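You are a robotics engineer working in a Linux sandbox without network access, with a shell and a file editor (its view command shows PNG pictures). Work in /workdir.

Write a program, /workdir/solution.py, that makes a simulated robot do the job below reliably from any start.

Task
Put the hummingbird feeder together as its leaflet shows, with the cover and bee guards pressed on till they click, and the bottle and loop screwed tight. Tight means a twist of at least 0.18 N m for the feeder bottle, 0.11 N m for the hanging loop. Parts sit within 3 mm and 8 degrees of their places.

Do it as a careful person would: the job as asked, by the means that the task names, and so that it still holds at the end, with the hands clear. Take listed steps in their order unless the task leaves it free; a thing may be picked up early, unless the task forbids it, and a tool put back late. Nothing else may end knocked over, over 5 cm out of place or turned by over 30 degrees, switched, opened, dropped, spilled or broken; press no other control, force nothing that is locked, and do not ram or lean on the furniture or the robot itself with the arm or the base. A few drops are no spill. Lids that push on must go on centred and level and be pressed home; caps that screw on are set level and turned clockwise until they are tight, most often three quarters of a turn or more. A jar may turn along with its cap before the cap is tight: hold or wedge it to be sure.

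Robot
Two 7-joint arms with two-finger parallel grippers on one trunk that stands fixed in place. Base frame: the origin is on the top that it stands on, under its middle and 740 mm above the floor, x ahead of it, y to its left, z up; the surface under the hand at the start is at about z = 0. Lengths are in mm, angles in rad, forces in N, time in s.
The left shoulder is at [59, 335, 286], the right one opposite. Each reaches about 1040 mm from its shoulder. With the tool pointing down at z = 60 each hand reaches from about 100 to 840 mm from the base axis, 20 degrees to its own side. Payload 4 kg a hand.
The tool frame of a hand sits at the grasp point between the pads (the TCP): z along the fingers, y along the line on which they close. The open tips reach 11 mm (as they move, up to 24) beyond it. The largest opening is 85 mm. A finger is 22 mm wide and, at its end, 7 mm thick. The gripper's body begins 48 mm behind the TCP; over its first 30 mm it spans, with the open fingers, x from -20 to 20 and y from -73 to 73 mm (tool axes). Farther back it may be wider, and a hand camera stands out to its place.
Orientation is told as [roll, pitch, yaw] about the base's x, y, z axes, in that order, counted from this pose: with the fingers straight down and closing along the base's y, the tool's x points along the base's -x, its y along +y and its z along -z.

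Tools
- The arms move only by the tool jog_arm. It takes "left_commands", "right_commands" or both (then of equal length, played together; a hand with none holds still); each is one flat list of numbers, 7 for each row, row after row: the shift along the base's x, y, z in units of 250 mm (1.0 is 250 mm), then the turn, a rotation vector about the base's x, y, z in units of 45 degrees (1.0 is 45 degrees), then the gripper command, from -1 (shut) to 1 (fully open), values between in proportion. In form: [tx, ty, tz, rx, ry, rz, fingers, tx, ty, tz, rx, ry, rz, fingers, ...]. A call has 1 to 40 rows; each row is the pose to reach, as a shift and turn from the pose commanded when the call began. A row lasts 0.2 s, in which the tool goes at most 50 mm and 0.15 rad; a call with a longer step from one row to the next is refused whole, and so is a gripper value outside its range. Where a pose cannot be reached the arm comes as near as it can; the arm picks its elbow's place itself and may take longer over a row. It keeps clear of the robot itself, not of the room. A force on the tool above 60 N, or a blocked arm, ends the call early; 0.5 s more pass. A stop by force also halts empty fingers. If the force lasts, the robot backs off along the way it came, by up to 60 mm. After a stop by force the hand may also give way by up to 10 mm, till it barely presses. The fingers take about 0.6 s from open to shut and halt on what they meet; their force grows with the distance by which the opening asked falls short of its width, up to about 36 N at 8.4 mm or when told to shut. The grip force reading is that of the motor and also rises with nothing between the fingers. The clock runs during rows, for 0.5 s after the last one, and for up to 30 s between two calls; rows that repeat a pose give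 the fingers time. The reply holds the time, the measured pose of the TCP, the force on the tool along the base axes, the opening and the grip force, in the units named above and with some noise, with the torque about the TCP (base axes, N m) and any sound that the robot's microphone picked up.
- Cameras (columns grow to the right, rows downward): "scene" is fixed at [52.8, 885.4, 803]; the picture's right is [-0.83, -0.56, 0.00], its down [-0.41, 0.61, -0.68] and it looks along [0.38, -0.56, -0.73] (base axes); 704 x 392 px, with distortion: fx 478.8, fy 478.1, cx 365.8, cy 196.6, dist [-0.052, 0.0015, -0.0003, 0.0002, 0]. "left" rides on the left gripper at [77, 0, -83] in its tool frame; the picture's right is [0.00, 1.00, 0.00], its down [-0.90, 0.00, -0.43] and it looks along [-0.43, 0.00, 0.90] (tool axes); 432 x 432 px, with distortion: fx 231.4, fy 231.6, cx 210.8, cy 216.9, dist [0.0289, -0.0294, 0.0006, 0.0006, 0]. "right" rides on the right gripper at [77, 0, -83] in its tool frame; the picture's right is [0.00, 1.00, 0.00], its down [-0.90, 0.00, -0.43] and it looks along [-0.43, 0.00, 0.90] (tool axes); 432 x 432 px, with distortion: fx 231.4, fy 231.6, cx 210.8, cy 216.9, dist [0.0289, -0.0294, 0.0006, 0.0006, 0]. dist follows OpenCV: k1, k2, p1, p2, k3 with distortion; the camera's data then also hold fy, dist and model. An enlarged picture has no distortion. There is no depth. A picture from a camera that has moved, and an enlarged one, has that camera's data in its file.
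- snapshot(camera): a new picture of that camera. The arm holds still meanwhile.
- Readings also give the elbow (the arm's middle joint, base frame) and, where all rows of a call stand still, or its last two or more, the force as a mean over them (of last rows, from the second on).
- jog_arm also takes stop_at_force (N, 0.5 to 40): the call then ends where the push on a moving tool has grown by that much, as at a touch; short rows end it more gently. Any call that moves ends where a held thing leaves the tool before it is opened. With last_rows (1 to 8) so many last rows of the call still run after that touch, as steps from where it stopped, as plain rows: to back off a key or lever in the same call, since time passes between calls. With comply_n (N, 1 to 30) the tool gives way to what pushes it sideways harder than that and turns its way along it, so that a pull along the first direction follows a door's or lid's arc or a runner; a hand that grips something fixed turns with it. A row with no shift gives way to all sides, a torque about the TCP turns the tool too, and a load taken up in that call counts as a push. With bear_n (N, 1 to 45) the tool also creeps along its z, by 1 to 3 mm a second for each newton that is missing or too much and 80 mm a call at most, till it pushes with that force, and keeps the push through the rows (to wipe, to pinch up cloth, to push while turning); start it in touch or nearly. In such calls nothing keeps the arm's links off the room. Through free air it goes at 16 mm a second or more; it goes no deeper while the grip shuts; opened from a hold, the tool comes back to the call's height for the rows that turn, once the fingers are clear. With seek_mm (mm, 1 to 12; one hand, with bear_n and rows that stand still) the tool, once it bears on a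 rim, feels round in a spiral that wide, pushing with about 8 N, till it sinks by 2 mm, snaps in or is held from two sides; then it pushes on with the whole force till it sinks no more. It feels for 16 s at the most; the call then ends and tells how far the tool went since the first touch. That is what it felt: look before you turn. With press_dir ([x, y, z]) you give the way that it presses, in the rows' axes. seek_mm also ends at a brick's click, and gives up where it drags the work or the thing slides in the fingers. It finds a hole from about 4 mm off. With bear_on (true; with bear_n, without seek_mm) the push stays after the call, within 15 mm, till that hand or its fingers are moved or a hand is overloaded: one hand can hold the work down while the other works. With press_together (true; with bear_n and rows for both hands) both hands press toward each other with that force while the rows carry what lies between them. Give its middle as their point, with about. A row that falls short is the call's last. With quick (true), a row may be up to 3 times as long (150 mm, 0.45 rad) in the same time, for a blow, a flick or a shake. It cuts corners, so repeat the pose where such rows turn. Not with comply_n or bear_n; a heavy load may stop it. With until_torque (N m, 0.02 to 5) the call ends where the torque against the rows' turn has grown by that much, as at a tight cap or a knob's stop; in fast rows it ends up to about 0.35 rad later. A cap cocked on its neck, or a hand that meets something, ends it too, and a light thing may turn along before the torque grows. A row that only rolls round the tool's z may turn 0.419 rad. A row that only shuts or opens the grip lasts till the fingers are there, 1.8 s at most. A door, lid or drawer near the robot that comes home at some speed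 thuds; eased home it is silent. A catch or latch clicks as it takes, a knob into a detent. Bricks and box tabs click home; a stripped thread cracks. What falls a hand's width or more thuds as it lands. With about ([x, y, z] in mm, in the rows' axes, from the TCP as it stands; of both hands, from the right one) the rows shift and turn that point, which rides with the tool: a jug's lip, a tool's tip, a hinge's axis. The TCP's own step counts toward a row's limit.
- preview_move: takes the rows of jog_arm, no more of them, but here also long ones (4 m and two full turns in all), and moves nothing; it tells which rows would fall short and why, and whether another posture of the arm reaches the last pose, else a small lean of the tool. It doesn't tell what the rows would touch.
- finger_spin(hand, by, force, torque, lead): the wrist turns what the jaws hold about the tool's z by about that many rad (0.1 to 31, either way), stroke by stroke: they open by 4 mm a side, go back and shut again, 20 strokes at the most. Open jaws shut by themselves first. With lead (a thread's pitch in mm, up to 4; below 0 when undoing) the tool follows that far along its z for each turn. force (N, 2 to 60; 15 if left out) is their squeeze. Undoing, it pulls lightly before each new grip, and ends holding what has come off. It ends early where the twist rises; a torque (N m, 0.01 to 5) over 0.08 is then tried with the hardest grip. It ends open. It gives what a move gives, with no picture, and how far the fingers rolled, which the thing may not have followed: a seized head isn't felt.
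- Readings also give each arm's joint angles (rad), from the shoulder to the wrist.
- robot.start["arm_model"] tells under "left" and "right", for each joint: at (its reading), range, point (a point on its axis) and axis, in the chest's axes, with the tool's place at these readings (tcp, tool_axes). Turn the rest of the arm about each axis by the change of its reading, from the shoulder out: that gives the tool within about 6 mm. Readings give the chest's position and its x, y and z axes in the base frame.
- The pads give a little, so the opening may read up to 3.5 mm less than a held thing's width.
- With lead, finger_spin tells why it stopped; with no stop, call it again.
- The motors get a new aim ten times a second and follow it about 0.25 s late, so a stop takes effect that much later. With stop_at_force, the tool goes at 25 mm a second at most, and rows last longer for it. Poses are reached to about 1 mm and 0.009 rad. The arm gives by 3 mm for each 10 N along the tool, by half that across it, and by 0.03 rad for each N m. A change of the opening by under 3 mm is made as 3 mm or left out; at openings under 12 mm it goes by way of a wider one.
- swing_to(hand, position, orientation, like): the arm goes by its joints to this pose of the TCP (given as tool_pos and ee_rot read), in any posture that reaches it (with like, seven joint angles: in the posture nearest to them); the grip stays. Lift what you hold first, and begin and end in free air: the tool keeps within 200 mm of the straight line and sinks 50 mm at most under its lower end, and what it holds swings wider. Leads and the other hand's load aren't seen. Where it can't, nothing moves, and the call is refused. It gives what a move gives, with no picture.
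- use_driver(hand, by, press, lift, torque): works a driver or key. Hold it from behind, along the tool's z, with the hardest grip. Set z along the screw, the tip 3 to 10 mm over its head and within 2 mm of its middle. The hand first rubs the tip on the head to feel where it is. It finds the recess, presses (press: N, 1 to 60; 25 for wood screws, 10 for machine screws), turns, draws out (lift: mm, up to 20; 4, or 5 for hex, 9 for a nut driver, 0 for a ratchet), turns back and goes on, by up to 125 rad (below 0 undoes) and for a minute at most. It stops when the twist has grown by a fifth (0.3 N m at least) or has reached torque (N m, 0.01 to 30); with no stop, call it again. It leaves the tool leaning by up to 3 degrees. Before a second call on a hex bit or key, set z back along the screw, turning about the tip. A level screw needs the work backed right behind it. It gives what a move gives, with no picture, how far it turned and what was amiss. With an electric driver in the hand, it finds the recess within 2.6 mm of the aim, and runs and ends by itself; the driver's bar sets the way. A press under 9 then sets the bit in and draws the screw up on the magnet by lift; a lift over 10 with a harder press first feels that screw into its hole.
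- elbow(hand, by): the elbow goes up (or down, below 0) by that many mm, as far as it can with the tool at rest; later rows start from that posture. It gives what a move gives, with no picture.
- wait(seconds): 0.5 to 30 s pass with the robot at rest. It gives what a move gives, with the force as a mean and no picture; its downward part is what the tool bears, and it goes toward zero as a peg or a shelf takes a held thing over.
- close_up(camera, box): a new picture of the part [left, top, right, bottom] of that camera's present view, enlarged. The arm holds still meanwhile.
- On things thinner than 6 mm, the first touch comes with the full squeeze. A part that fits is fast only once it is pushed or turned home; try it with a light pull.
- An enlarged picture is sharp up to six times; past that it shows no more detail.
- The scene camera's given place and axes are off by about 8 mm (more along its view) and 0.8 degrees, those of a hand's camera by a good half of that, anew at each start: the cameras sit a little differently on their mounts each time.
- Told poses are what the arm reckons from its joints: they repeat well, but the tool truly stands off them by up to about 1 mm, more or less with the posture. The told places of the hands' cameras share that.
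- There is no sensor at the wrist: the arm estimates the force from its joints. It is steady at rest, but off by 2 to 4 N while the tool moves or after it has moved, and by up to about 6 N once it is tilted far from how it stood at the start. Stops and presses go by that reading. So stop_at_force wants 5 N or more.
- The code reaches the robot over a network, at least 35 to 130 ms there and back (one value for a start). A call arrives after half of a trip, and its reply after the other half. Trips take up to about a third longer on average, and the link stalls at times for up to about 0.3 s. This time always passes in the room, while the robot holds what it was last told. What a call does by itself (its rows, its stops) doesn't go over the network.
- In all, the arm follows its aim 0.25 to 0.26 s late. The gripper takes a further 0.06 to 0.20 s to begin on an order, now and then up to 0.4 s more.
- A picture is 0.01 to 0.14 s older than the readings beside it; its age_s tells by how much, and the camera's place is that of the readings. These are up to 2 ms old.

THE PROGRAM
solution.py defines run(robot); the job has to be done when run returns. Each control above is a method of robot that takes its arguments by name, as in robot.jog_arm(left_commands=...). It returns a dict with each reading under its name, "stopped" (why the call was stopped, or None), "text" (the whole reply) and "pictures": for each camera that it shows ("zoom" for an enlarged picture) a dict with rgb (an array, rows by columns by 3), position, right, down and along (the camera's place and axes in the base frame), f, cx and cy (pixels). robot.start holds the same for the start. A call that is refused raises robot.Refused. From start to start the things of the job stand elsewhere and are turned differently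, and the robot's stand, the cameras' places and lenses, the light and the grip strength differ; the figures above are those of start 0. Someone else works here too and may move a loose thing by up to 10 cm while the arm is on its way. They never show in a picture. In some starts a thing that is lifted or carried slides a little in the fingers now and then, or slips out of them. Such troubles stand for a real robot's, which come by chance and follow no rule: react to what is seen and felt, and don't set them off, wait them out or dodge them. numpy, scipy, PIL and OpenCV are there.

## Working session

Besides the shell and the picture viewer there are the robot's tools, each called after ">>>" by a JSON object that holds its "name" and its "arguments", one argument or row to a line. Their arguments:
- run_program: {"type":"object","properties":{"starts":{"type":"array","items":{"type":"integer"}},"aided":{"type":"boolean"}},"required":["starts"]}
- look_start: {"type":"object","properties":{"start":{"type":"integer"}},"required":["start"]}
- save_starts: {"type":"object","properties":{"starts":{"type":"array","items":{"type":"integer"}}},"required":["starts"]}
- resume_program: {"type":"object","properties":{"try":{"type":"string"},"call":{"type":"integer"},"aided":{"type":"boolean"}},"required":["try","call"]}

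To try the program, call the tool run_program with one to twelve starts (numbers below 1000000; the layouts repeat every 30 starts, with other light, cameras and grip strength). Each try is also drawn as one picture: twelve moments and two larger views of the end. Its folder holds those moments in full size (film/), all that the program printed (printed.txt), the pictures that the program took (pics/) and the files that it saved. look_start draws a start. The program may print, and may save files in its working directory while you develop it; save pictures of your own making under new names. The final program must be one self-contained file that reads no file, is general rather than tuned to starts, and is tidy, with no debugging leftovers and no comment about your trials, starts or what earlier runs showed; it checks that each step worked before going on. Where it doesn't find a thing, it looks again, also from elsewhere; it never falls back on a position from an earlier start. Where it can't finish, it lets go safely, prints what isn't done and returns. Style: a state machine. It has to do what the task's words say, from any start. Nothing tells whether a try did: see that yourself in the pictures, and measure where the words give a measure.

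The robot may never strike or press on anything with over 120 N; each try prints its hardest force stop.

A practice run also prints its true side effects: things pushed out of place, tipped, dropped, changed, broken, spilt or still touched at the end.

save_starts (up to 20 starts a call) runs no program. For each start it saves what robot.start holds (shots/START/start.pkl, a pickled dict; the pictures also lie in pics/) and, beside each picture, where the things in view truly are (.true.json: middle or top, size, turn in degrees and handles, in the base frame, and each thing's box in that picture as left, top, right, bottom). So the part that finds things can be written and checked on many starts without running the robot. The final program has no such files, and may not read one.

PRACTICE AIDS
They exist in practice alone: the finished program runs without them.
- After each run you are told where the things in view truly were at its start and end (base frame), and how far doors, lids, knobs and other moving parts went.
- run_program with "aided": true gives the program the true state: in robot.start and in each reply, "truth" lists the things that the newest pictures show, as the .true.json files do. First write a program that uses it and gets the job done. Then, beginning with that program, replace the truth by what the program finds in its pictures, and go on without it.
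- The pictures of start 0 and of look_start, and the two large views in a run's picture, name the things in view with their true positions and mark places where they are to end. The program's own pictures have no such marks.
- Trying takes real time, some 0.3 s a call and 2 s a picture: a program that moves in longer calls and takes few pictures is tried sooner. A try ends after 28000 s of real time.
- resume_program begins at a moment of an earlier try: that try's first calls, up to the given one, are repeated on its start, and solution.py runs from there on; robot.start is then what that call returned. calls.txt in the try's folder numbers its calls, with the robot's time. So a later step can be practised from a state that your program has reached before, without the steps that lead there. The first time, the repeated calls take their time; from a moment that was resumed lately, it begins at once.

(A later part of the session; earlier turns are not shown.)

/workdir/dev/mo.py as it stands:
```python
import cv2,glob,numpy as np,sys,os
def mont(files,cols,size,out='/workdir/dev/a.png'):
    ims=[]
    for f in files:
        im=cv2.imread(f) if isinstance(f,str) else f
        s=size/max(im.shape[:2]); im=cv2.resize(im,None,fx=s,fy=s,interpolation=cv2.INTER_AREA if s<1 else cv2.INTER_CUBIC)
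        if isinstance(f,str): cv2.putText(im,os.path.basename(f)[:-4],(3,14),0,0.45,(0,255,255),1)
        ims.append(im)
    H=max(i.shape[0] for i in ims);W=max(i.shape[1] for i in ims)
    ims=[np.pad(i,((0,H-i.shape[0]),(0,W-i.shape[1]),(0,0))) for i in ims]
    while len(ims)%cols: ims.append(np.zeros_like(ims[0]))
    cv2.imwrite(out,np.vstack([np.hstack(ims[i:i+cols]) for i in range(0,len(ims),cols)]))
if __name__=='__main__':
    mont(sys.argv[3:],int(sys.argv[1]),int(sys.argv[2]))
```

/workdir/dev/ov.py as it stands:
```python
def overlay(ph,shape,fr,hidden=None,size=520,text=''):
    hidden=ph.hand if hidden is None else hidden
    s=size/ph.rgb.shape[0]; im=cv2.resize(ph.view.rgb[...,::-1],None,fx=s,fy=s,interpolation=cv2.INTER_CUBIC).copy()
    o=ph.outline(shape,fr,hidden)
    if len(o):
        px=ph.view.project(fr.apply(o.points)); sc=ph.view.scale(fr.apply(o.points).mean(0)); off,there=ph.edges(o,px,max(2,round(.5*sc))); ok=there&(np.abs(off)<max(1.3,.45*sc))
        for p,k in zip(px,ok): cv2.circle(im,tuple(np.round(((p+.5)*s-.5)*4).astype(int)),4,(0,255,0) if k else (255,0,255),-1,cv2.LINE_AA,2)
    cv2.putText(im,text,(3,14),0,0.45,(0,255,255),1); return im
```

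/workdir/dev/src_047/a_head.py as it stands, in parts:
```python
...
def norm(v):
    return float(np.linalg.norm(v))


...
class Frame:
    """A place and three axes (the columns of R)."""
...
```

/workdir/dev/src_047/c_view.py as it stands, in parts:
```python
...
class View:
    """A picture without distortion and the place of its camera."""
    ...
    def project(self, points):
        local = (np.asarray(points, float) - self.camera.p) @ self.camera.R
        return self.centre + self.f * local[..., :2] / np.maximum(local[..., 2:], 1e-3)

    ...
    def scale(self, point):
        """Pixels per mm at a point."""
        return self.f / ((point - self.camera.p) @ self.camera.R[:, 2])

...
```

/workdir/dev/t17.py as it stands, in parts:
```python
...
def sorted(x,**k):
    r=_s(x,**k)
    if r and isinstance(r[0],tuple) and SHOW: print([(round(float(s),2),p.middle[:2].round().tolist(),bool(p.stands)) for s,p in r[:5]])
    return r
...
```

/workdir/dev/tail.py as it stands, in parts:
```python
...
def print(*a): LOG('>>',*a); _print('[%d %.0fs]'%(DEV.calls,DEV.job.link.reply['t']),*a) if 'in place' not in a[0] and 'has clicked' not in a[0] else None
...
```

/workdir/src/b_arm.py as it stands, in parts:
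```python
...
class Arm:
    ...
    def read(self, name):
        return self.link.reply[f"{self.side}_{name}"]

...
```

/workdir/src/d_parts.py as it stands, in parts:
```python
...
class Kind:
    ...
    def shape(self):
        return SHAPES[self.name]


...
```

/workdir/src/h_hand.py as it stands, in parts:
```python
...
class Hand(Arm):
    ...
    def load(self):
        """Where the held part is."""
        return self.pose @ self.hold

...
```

View /workdir/runs/049_start102/film.png

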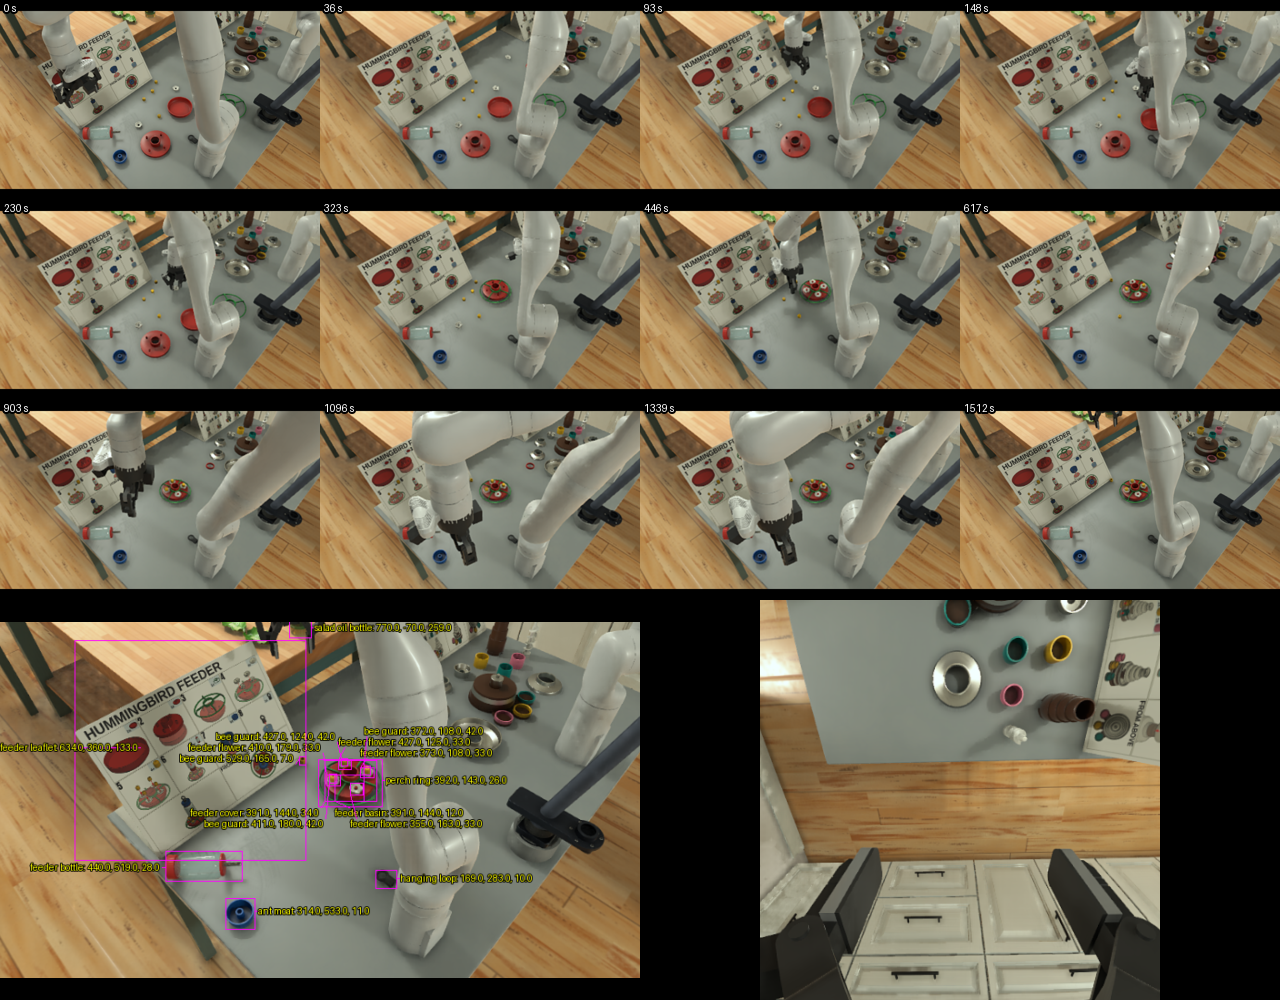

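View /workdir/runs/049_start109/film.png

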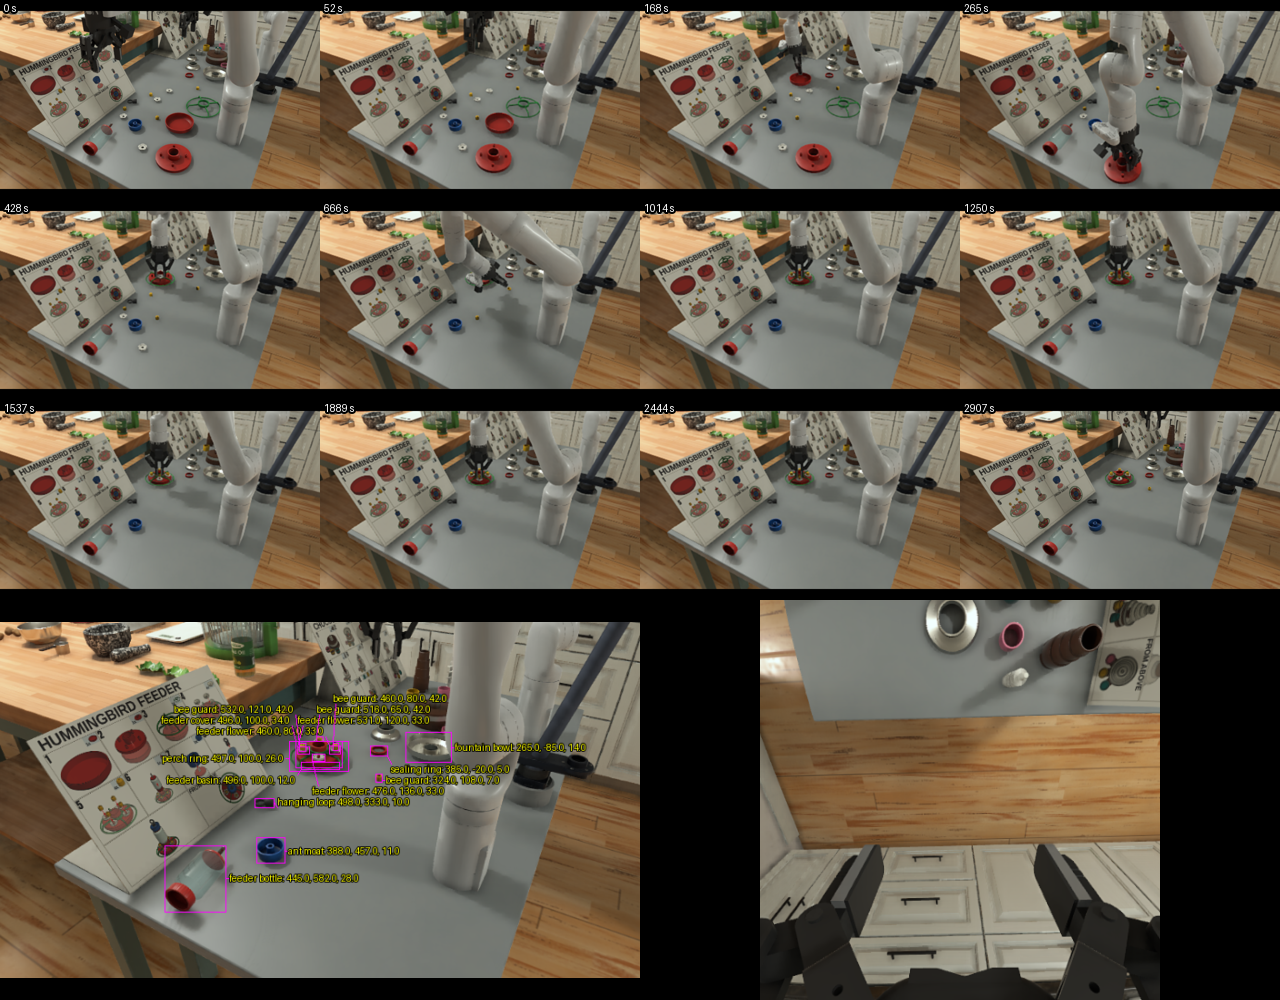

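```bash
cd /workdir && ls runs/049_start109/pics | tail -24 | tr '\n' ' '; echo; tail -75 runs/049_start109/calls.txt | awk '{printf "%s:%s ", $1,$4}'; echo; cat dev/tail.py; cat dev/tail_r.py
```

```text
675_zoom.json 675_zoom.png 683_zoom.json 683_zoom.png 734_zoom.json 734_zoom.png 742_zoom.json 742_zoom.png 792_zoom.json 792_zoom.png 800_zoom.json 800_zoom.png 850_zoom.json 850_zoom.png 859_zoom.json 859_zoom.png 909_zoom.json 909_zoom.png 917_zoom.json 917_zoom.png 967_zoom.json 967_zoom.png 975_zoom.json 975_zoom.png 
1977:jog_arm 1978:jog_arm 1979:jog_arm 1980:jog_arm 1981:jog_arm 1982:jog_arm 1983:jog_arm 1984:jog_arm 1985:jog_arm 1986:jog_arm 1987:preview_move 1988:jog_arm 1989:jog_arm 1990:jog_arm 1991:jog_arm 1992:jog_arm 1993:jog_arm 1994:preview_move 1995:jog_arm 1996:close_up 1997:preview_move 1998:jog_arm 1999:jog_arm 2000:jog_arm 2001:jog_arm 2002:preview_move 2003:jog_arm 2004:close_up 2005:jog_arm 2006:jog_arm 2007:jog_arm 2008:jog_arm 2009:jog_arm 2010:jog_arm 2011:jog_arm 2012:jog_arm 2013:jog_arm 2014:jog_arm 2015:jog_arm 2016:jog_arm 2017:jog_arm 2018:jog_arm 2019:jog_arm 2020:jog_arm 2021:jog_arm 2022:jog_arm 2023:jog_arm 2024:jog_arm 2025:jog_arm 2026:jog_arm 2027:jog_arm 2028:jog_arm 2029:jog_arm 2030:jog_arm 2031:jog_arm 2032:jog_arm 2033:jog_arm 2034:jog_arm 2035:jog_arm 2036:jog_arm 2037:jog_arm 2038:jog_arm 2039:jog_arm 2040:jog_arm 2041:jog_arm 2042:jog_arm 2043:jog_arm 2044:preview_move 2045:jog_arm 2046:jog_arm 2047:jog_arm 2048:jog_arm 2049:jog_arm 2050:jog_arm 2051:jog_arm 


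# ======================= development only
import re, pickle, time, traceback, os
NAMES={'feeder basin':BASIN,'feeder cover':COVER,'perch ring':PERCH,'feeder flower':FLOWER,'bee guard':GUARD,'feeder bottle':BOTTLE,'ant moat':MOAT,'hanging loop':LOOP}
np.set_printoptions(precision=1,suppress=True,linewidth=220)
class DEV: log=[]; truth=[]; n=0; job=None; photos=[]; fits=0; sweeps=[]; t0=time.time(); calls=0
def LOG(*a): DEV.log.append(' '.join(str(x) for x in a))
_print=print
def print(*a): LOG('>>',*a); _print('[%d %.0fs]'%(DEV.calls,DEV.job.link.reply['t']),*a) if 'in place' not in a[0] and 'has clicked' not in a[0] else None
def true_of(kind,p):
    c=[t for t in DEV.truth if NAMES.get(t['name']) is kind]
    t=min(c,key=lambda t:norm(np.subtract(t['centre'],p)),default=None)
    return t and 'T %s d=%s yaw %s tilt %s z %s'%(t['centre'],np.subtract(t['centre'],p),t['yaw'],t['tilt'],t['foot_top_z'])
class Spy:
    def __init__(s,r): s.r=r; s.start=r.start; s.Refused=r.Refused
    def __getattr__(s,name):
        def call(**k):
            DEV.calls+=1
            try: r=getattr(s.r,name)(**k)
            except s.r.Refused as e: LOG('  #%d REFUSED'%DEV.calls,name,e); raise
            if r.get('truth'): DEV.truth=r['truth']
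            if name in('jog_arm','elbow'):
                side='right' if 'right_commands' in k or k.get('hand')=='right' else 'left'
                extra=[re.sub(r'stopped in row (\d+) .\w+ hand.: the force.*',r'STOP\1',l)[:170] for l in r['text'].split('\n') if not l.startswith(('left_','right_','chest','t:')) and 'joints allow' not in l and 'approached as far' not in l or 'approached as far' in l and name!='elbow']
                LOG('  #%d t%.0f'%(DEV.calls,r['t']),side[0],name[:3],len(k.get(side+'_commands',[]))//7,''.join('%s%s'%(a[:2],b) for a,b in k.items() if 'commands' not in a and name!='elbow'),r[side+'_tool_pos'],'F',r[side+'_force'],'g',r[side+'_finger_gap'],'J',np.round(r[side+'_joint angles'],1),*(['Rm',r.get('right_mean force')] if DEV.job.brace else []),*extra)
            elif name=='preview_move' and 'short' in r['text']: LOG('  #%d preview'%DEV.calls,r['text'][:260].replace('\n',' '))
            return r
        return call
def wrapm(cls,name,before=None,after=None):
    f=getattr(cls,name)
    def g(self,*a,**k):
        if before: before(self,*a,**k)
        r=f(self,*a,**k)
        if after: after(self,r,*a,**k)
        return r
    setattr(cls,name,g)
for st in State:
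    if st is not State.DONE: wrapm(Job,st.name.lower(),lambda j,st=st:LOG('==',st.name,j.part and j.part.kind.name,'real %.0f'%(time.time()-DEV.t0)))
def overlay(ph,shape,fr,hidden,size=432,text=''):
    s=size/ph.rgb.shape[0]; im=cv2.resize(ph.view.rgb[...,::-1],None,fx=s,fy=s,interpolation=cv2.INTER_CUBIC).copy()
    o=ph.outline(shape,fr,hidden)
    if len(o):
        px=ph.view.project(fr.apply(o.points)); sc=ph.view.scale(fr.apply(o.points).mean(0)); off,there=ph.edges(o,px,max(2,round(.7*sc))); ok=there&(np.abs(off)<max(1.3,.6*sc))
        for p,k in zip(px,ok): cv2.circle(im,tuple(np.round(((p+.5)*s-.5)*4).astype(int)),3,(0,255,0) if k else (255,0,255),-1,cv2.LINE_AA,2)
    cv2.putText(im,text,(3,14),0,0.45,(0,255,255),1); return im
def spyfit(f):
    def g(photo,shape,guess,hidden,reach,*a,**k):
        t=time.time(); r=f(photo,shape,guess,hidden,reach,*a,**k); DEV.fits+=1
        txt='#%d.%d sup %.2f len %d'%(DEV.calls,DEV.fits,r.support,r.length)
        LOG('   fit',txt,'reach',reach,r.frame.p,'moved',r.frame.p-guess.p,'yaw %.1f'%math.degrees(r.frame.yaw),'%.1fs'%(time.time()-t))
        cv2.imwrite('fit_%04d_%03d.jpg'%(DEV.calls,DEV.fits),overlay(photo,shape,r.frame,hidden,text=txt)); return r
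    return g
find_upright=spyfit(find_upright)
_fp=find_part
def find_part(photo,kind,guess,reach):
    r=_fp(photo,kind,guess,reach)
    if abs(guess.R[2,2])<0.7:
        DEV.fits+=1; p=Part(kind,r.frame); txt='#%d.%d lying sup %.2f len %d'%(DEV.calls,DEV.fits,r.support,r.length)
        if reach<10 or r.support>0.5:
            LOG('   fit',txt,'reach',reach,p.middle,'bearing %.0f rise %.2f roll %.2f'%(math.degrees(p.bearing),r.frame.R[2,2],r.frame.R[2,1])); cv2.imwrite('fit_%04d_%03d.jpg'%(DEV.calls,DEV.fits),overlay(photo,kind.shape,r.frame,photo.hand,text=txt))
    return r
def _loc(e,r,part): LOG('   located',part.kind.name,part.middle,'yaw %.0f up %.1f'%(math.degrees(part.frame.yaw if part.stands else part.bearing),part.frame.R[2,2]),true_of(part.kind,part.middle))
wrapm(Eye,'locate',after=_loc)
def _feed(e,r,*a,**k):
    f=e.hand.bench.feeder; h=e.hand
    p=f.parts()[min(1,len(f.places)-1)]; LOG('   feeder',f.frame.p,'yaw %.1f'%math.degrees(f.frame.yaw),true_of(p.kind,p.middle))
    if h.held: LOG('   held',true_of(h.held.kind,Part(h.held.kind,h.load).middle))
    else: p=f.parts()[-1]; LOG('   last',p.kind.name,true_of(p.kind,p.middle))
wrapm(Eye,'locate_feeder',after=_feed); wrapm(Eye,'locate_rod',after=_feed)
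def _pic(a,r,box=None):
    h=DEV.job.hand; DEV.photos.append(dict(call=DEV.calls,pic=r,truth=DEV.truth,gap=a.gap,held=h.held and h.held.kind.name,load=(h.load.p,h.load.R),side=a.side))
wrapm(Arm,'picture',after=_pic)
def _read(b,r,*a):
    for p in b.parts: LOG('   map',p.kind.name,p.middle,'' if p.stands else 'lying %.0f'%math.degrees(p.bearing))
wrapm(Bench,'read',after=_read)
wrapm(Bench,'choose_site',after=lambda b,r,*a:LOG('   site',b.site,[p.kind.name for p in b.in_the_way(b.loose(BASIN)[0])]))
wrapm(Hand,'reach',after=lambda h,o,*a,**k:LOG('   reached',h.side,o.pose.p,'twist %.2f lean %.0f cost %.1f'%(h.polar(o.pose)[3],math.degrees(o.pose.lean),o.cost)))
wrapm(Eye,'calibrate',after=lambda e,r,g:LOG('   calibrated',r,e.mount_error.p,rotation_vector(e.mount_error.R)*1000,'offset',e.hand.offset))
def _zlog(h,r,*a,**k):
    if h.held: LOG('     foot',h.load.p)
wrapm(Hand,'feel',after=_zlog); wrapm(Hand,'roll',after=_zlog); wrapm(Hand,'bear',after=_zlog)
def run(robot):
    DEV.job=job=Job(Spy(robot))
    try: job.run()
    except BaseException: LOG(traceback.format_exc()); _print(traceback.format_exc()[-600:])
    finally:
        open('log.txt','w').write('\n'.join(DEV.log)+'\n')
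        pickle.dump(dict(photos=DEV.photos,error=(job.eye.mount_error.p,job.eye.mount_error.R),gains=job.eye.gains,start={k:v for k,v in robot.start.items()}),open('data.pkl','wb'))
RUN,AT,YAW,UPTO,OWED='038_start8',(531,63,0),-91,MOAT,None
_run=run
def _start(job):
    f=job.feeder; f.frame=upright(AT,math.radians(YAW)); f.turn_known=False
    for k in KINDS:
        f.places+=[(k,pl) for pl in f.open_places(k)]
        if k is UPTO: break
    job.eye.mount_error=Frame(*D['error']); job.calibrated=True; job.bench.site=f.frame.p; job.owed=OWED
    views = [View(picture, ORIGIN) for picture in job.helper.tour(HELPER_STATIONS)]
    job.bench.far_side = [points[(points[:, 1] < -100) & (points[:, 2] > 65)] for points in depth_clouds(views)]
    job.helper.travel(PARKING)
    return State.SURVEY
Job.start=_start
def run(robot):
    global D
    D=pickle.load(open('/workdir/runs/%s/data.pkl'%RUN,'rb'))
    robot.start['pictures']=D['start']['pictures']; robot.start.setdefault('arm_model',D['start']['arm_model'])
    _run(robot)
```

```bash
cd /workdir && cat > dev/sheet.py <<'EOF'
import sys,cv2,numpy as np,glob,os
run,lo,hi=sys.argv[1],int(sys.argv[2]),int(sys.argv[3]); pat=sys.argv[4] if len(sys.argv)>4 else 'zoom'; S=int(sys.argv[5]) if len(sys.argv)>5 else 300
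fs=sorted((int(os.path.basename(f).split('_')[0]),f) for f in glob.glob('runs/%s/pics/*_%s.png'%(run,pat)))
ims=[]
for n,f in fs:
    if lo<=n<=hi:
        im=cv2.resize(cv2.imread(f),(S,S),interpolation=cv2.INTER_CUBIC); cv2.putText(im,str(n),(3,14),0,0.5,(0,255,255),1); ims.append(im)
W=1500//S
ims+=[np.zeros((S,S,3),np.uint8)]*(-len(ims)%W)
cv2.imwrite('dev/a.png',np.vstack([np.hstack(ims[k:k+W]) for k in range(0,len(ims),W)])); print(len(ims))
EOF
grep snapshot runs/049_start109/calls.txt | awk '{printf "%s ", $1}'; echo; python dev/sheet.py 049_start109 430 800
```

```text
3 5 7 9 11 13 15 17 22 24 26 28 30 32 34 36 38 40 42 44 46 48 50 52 54 56 225 227 229 231 233 235 237 239 241 243 245 247 249 251 253 256 258 260 425 427 429 431 433 435 437 439 441 443 445 447 449 451 453 456 458 460 
20
```

View /workdir/dev/a.png

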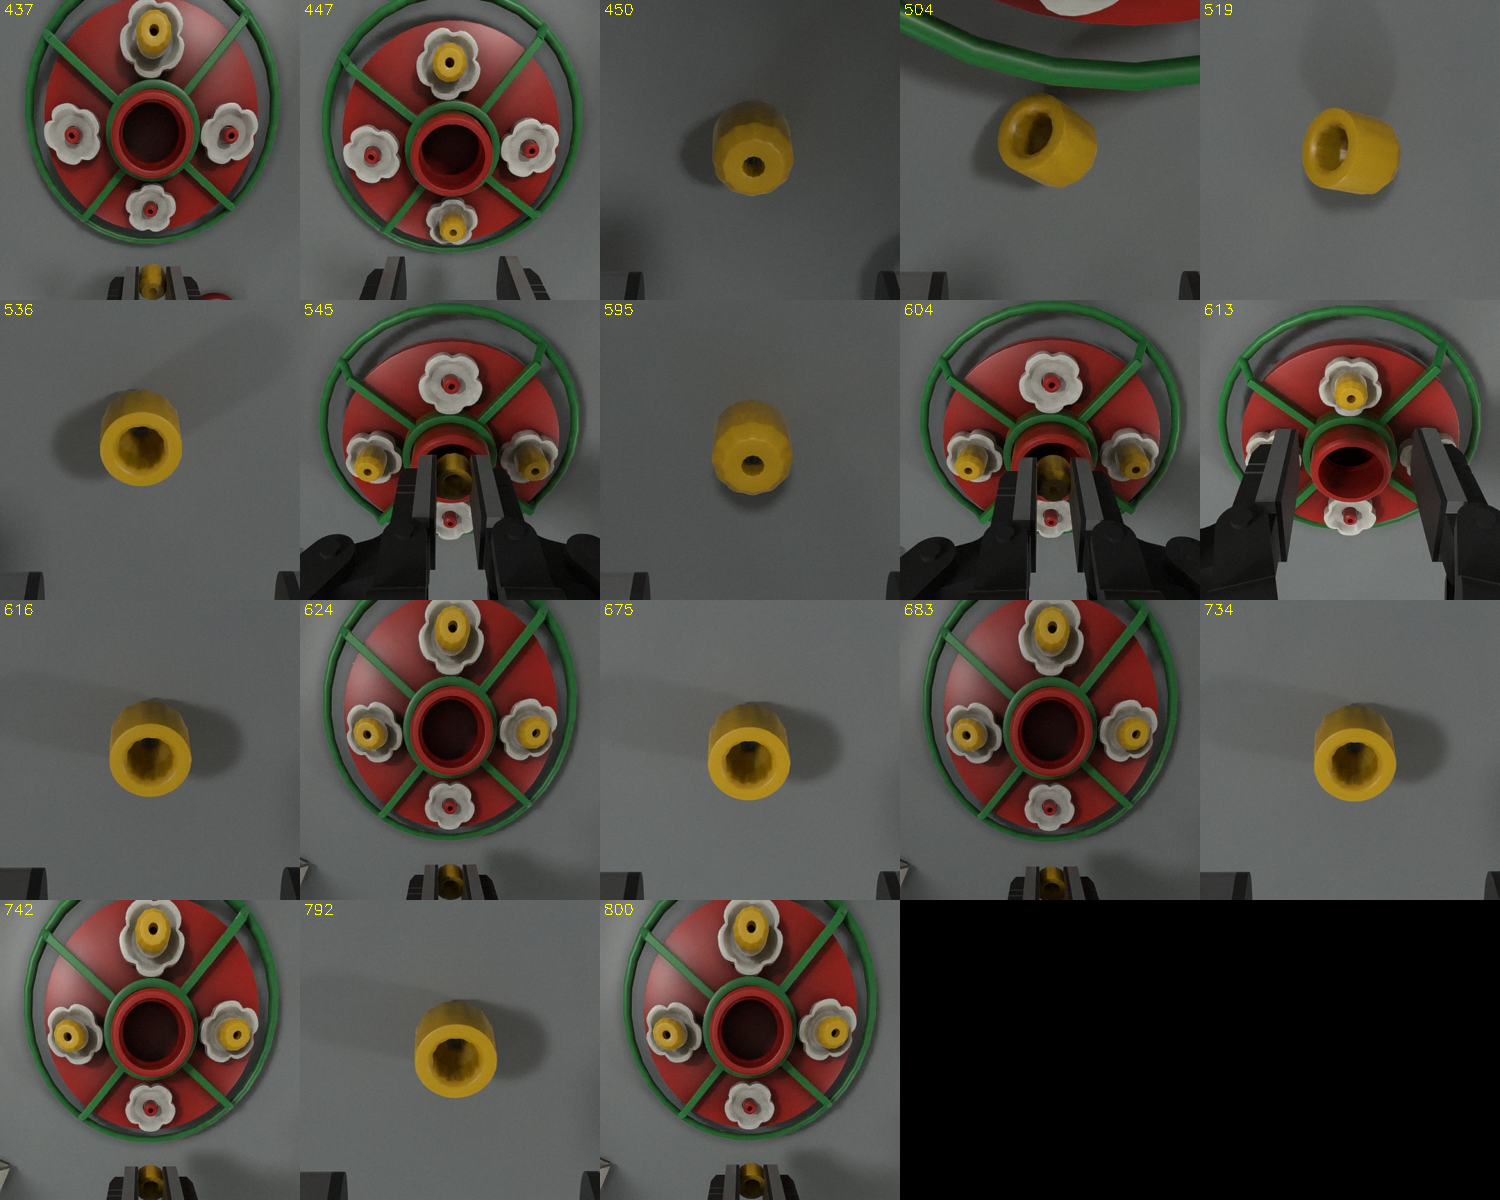

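```bash
cd /workdir && grep snapshot runs/049_start102/calls.txt | awk '{if ($1>p+8) printf "%s(%ss) ", $1,$2; p=$1}'; echo; grep -v "jog_arm\|snapshot\|preview" runs/049_start102/calls.txt | awk '$1>300{printf "%s:%s:%s ", $1,$2,$4}'; echo; python dev/sheet.py 049_start102 380 1000; ls runs/049_start102/film | tr '\n' ' '
```

```text
119(160.9s) 417(534.8s) 461(604.0s) 525(697.6s) 597(799.5s) 640(876.2s) 685(957.8s) 728(1035.5s) 772(1117.7s) 816(1198.7s) 859(1277.3s) 903(1358.6s) 947(1439.8s) 
306:395.1:close_up 309:400.0:elbow 310:400.0:close_up 325:419.4:close_up 333:428.8:close_up 341:436.9:close_up 344:440.8:close_up 354:457.8:close_up 362:466.8:close_up 371:476.9:close_up 374:478.9:close_up 382:488.1:close_up 391:498.0:close_up 394:500.4:close_up 404:512.9:close_up 451:564.2:elbow 455:591.2:close_up 458:594.5:close_up 495:632.8:elbow 499:657.9:close_up 509:671.1:close_up 512:675.0:close_up 522:687.7:close_up 559:727.5:elbow 563:752.0:close_up 571:761.6:close_up 588:784.3:close_up 591:786.9:close_up 594:789.7:close_up 634:863.0:close_up 637:866.1:close_up 666:899.8:elbow 675:908.4:elbow 679:944.7:close_up 682:947.5:close_up 722:1021.7:close_up 725:1025.6:close_up 762:1066.3:elbow 766:1102.4:close_up 769:1107.7:close_up 806:1149.6:elbow 810:1185.9:close_up 813:1189.1:close_up 853:1264.2:close_up 856:1267.4:close_up 893:1308.7:elbow 897:1344.8:close_up 900:1348.8:close_up 937:1389.7:elbow 941:1426.0:close_up 944:1429.6:close_up 981:1472.0:elbow 985:1508.3:close_up 
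35
00_0s.png 01_36s.png 02_93s.png 03_148s.png 04_230s.png 05_323s.png 06_446s.png 07_617s.png 08_903s.png 09_1096s.png 10_1339s.png 11_1512s.png 
```

View /workdir/dev/a.png

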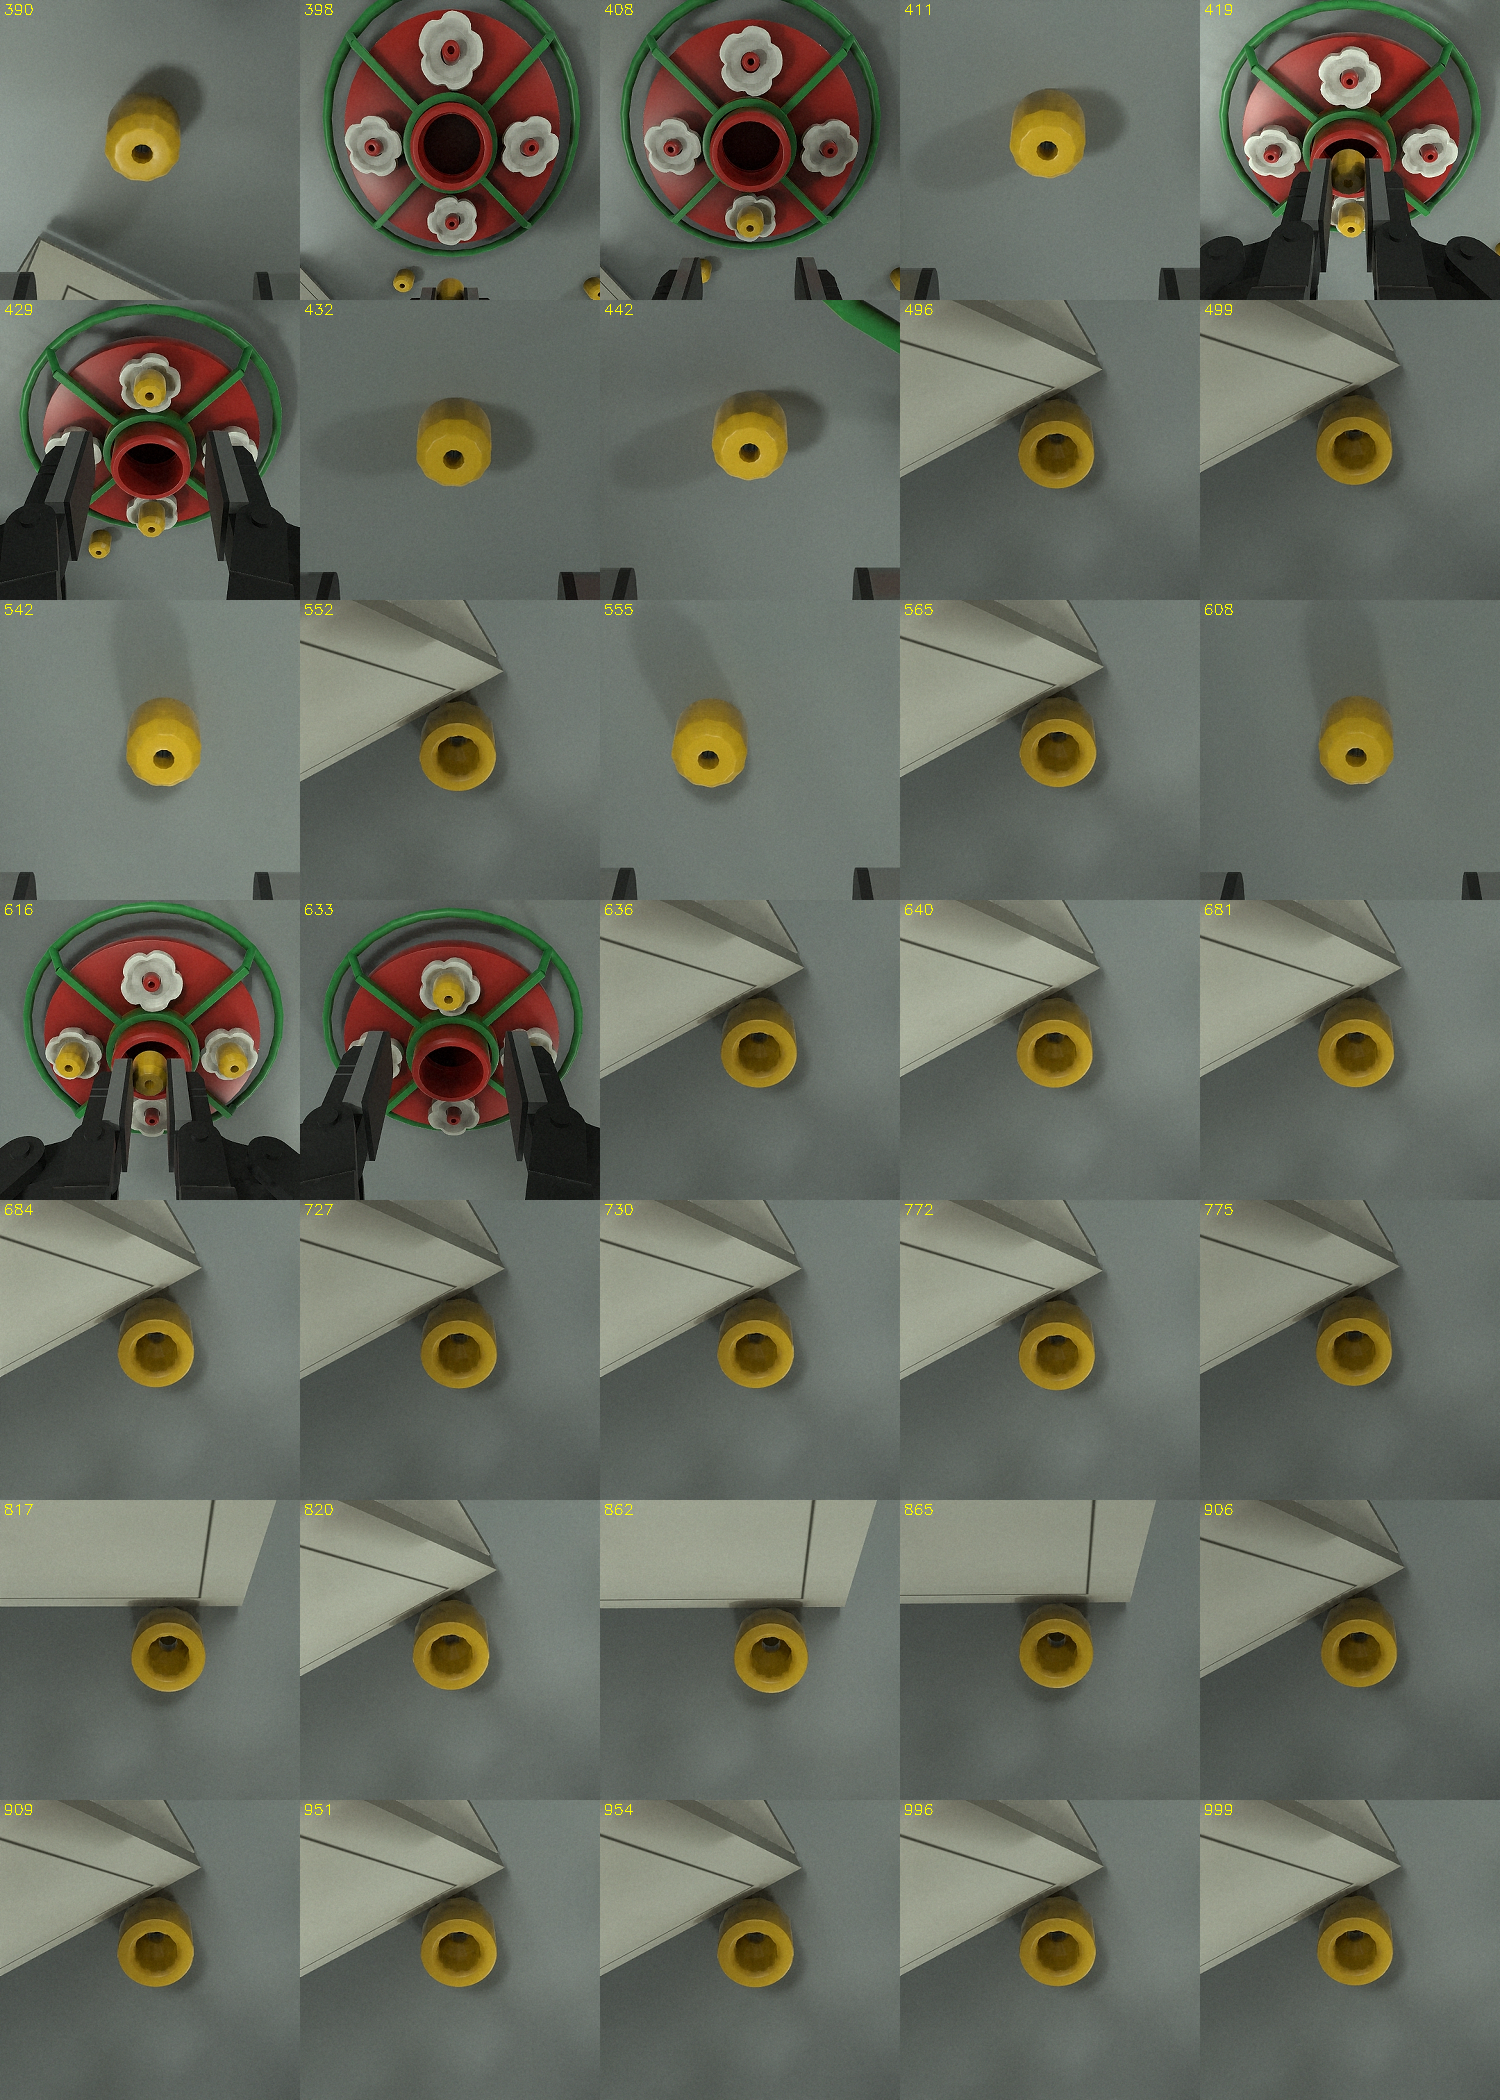

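```bash
cd /workdir && cat dev/load.py; ls runs/*/data.pkl | tr '\n' ' ' | sed 's/runs\///g; s/\/data.pkl//g'; echo; cat runs/049_start102/pics/496_zoom.json; echo; grep -l "located bee guard.*up \(-1\|-0\|0\.[0-3]\)" runs/*/log.txt | tr '\n' ' '; df -h /workdir | tail -1
```

```text
import pickle,glob,sys,time
sys.path.insert(0,'/workdir/dev')
from mo import mont
for f in sorted(glob.glob('/workdir/src/[a-y]_*.py')): exec(compile(open(f).read(),f,'exec'))
ID=Frame(np.zeros(3),np.eye(3))
NAMES={'feeder basin':BASIN,'feeder cover':COVER,'perch ring':PERCH,'feeder flower':FLOWER,'bee guard':GUARD,'feeder bottle':BOTTLE,'ant moat':MOAT,'hanging loop':LOOP}
def true_parts(T):
    parts=[]
    for t in T:
        if t['name'] in NAMES:
            c=t['centre'];k=NAMES[t['name']]; a=math.radians(t['yaw'])
            parts.append(Part(k,lying(k,c,a if k is BOTTLE else a-PI/2) if t['tilt'] else upright([c[0],c[1],0],a)))
    return parts
exec(open('/workdir/dev/ov.py').read())
008_start18 008_start27 008_start5 008_start8 028_start0 029_start1 029_start2 029_start3 029_start4 029_start6 029_start7 033_start0 033_start3 034_start0 034_start3 034_start4 036_start4 037_start4 038_start10 038_start11 038_start12 038_start13 038_start14 038_start15 038_start2 038_start5 038_start6 038_start7 038_start8 038_start9 039_start8 040_start12 040_start5 040_start7 041_start7 042_start7 043_start7 044_start13 044_start16 044_start17 044_start19 044_start20 044_start21 044_start22 044_start23 044_start24 044_start25 044_start26 044_start8 045_start0 045_start1 045_start16 045_start18 045_start21 045_start22 045_start26 045_start27 045_start28 045_start3 045_start4 046_start10 046_start16 046_start2 046_start20 046_start29 046_start4 046_start5 046_start6 046_start7 046_start9 047_start41 047_start42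 047_start43 047_start44 047_start45 047_start47 047_start49 047_start53 047_start54 047_start55 
{"position": [594.3, 128.1, 171.8], "right": [-0.4971, -0.8677, 0.0007], "down": [-0.7816, 0.4481, 0.4341], "along": [-0.377, 0.2151, -0.9009], "f": 1389.3, "cx": 238.6, "cy": 221.4, "age_s": 0.045}
runs/034_start0/log.txt runs/034_start3/log.txt runs/034_start4/log.txt runs/040_start12/log.txt runs/040_start5/log.txt runs/045_start21/log.txt runs/045_start4/log.txt /dev/vda        252G   11G   71G  14% /
```

```bash
cd /workdir && cat > dev/gset.py <<'EOF'
exec(open('/workdir/dev/load.py').read())
import json,os
out=[]
for f in sorted(glob.glob('runs/0[34]*/data.pkl')):
    run=f.split('/')[1]
    D=pickle.load(open(f,'rb')); err=Frame(*D['error']); n=0; mine=[]
    if norm(err.p)==0: continue
    for p in D['photos']:
        pic=p['pic']
        if 'dist' in pic or p['held'] or p['side']!='left': continue
        v=View(pic,err,p['gap']); c=np.array(v.rgb.shape[1::-1])/2
        for t in p['truth']:
            if t['name']=='bee guard' and t['centre'][2]<10:
                q=np.array(t['centre'],float)
                if (q-v.camera.p)@v.camera.R[:,2]>50 and norm(v.project(q)-c)<20*v.scale(q) and v.scale(q)>4:
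                    mine.append(dict(run=run,call=p['call'],pic=pic,err=D['error'],gains=D['gains'],gap=p['gap'],t=t))
    up=[m for m in mine if m['t']['tilt']<10]; other=[m for m in mine if m['t']['tilt']>=10]
    out+=up[-3:]+up[2:15:6]+other
    if other: print(run,[(m['call'],m['t']['tilt'],m['t']['yaw']) for m in other])
print(len(out)); pickle.dump(out,open('dev/gset.pkl','wb')); print(out[-1]['t'])
EOF
python dev/gset.py
```

```text
033_start0 [(273, 85, -154.0), (276, 85, -154.0), (286, 85, -113.0), (289, 85, -113.0), (292, 86, -74.0), (295, 86, -74.0)]
033_start3 [(270, 85, 34.0), (273, 85, 34.0)]
034_start0 [(207, 85, 92.0), (210, 85, 92.0), (230, 85, -154.0), (233, 85, -154.0), (285, 85, -34.0), (288, 85, -34.0), (336, 180, -57.0)]
034_start3 [(204, 85, -164.0), (208, 85, -164.0), (241, 123, -22.0), (244, 180, -5.0)]
034_start4 [(226, 85, 90.0), (229, 85, 90.0), (262, 85, -103.0)]
040_start12 [(464, 85, -108.0)]
040_start5 [(651, 90, -144.0), (667, 85, -25.0)]
045_start21 [(388, 85, -65.0), (403, 85, 115.0)]
045_start4 [(382, 85, 152.0), (397, 85, 122.0)]
407
{'name': 'bee guard', 'centre': [492.0, -21.0, 7.0], 'size': [15.0, 15.0, 14.0], 'yaw': -99.0, 'tilt': 0, 'foot_top_z': [0.0, 14.0]}
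```

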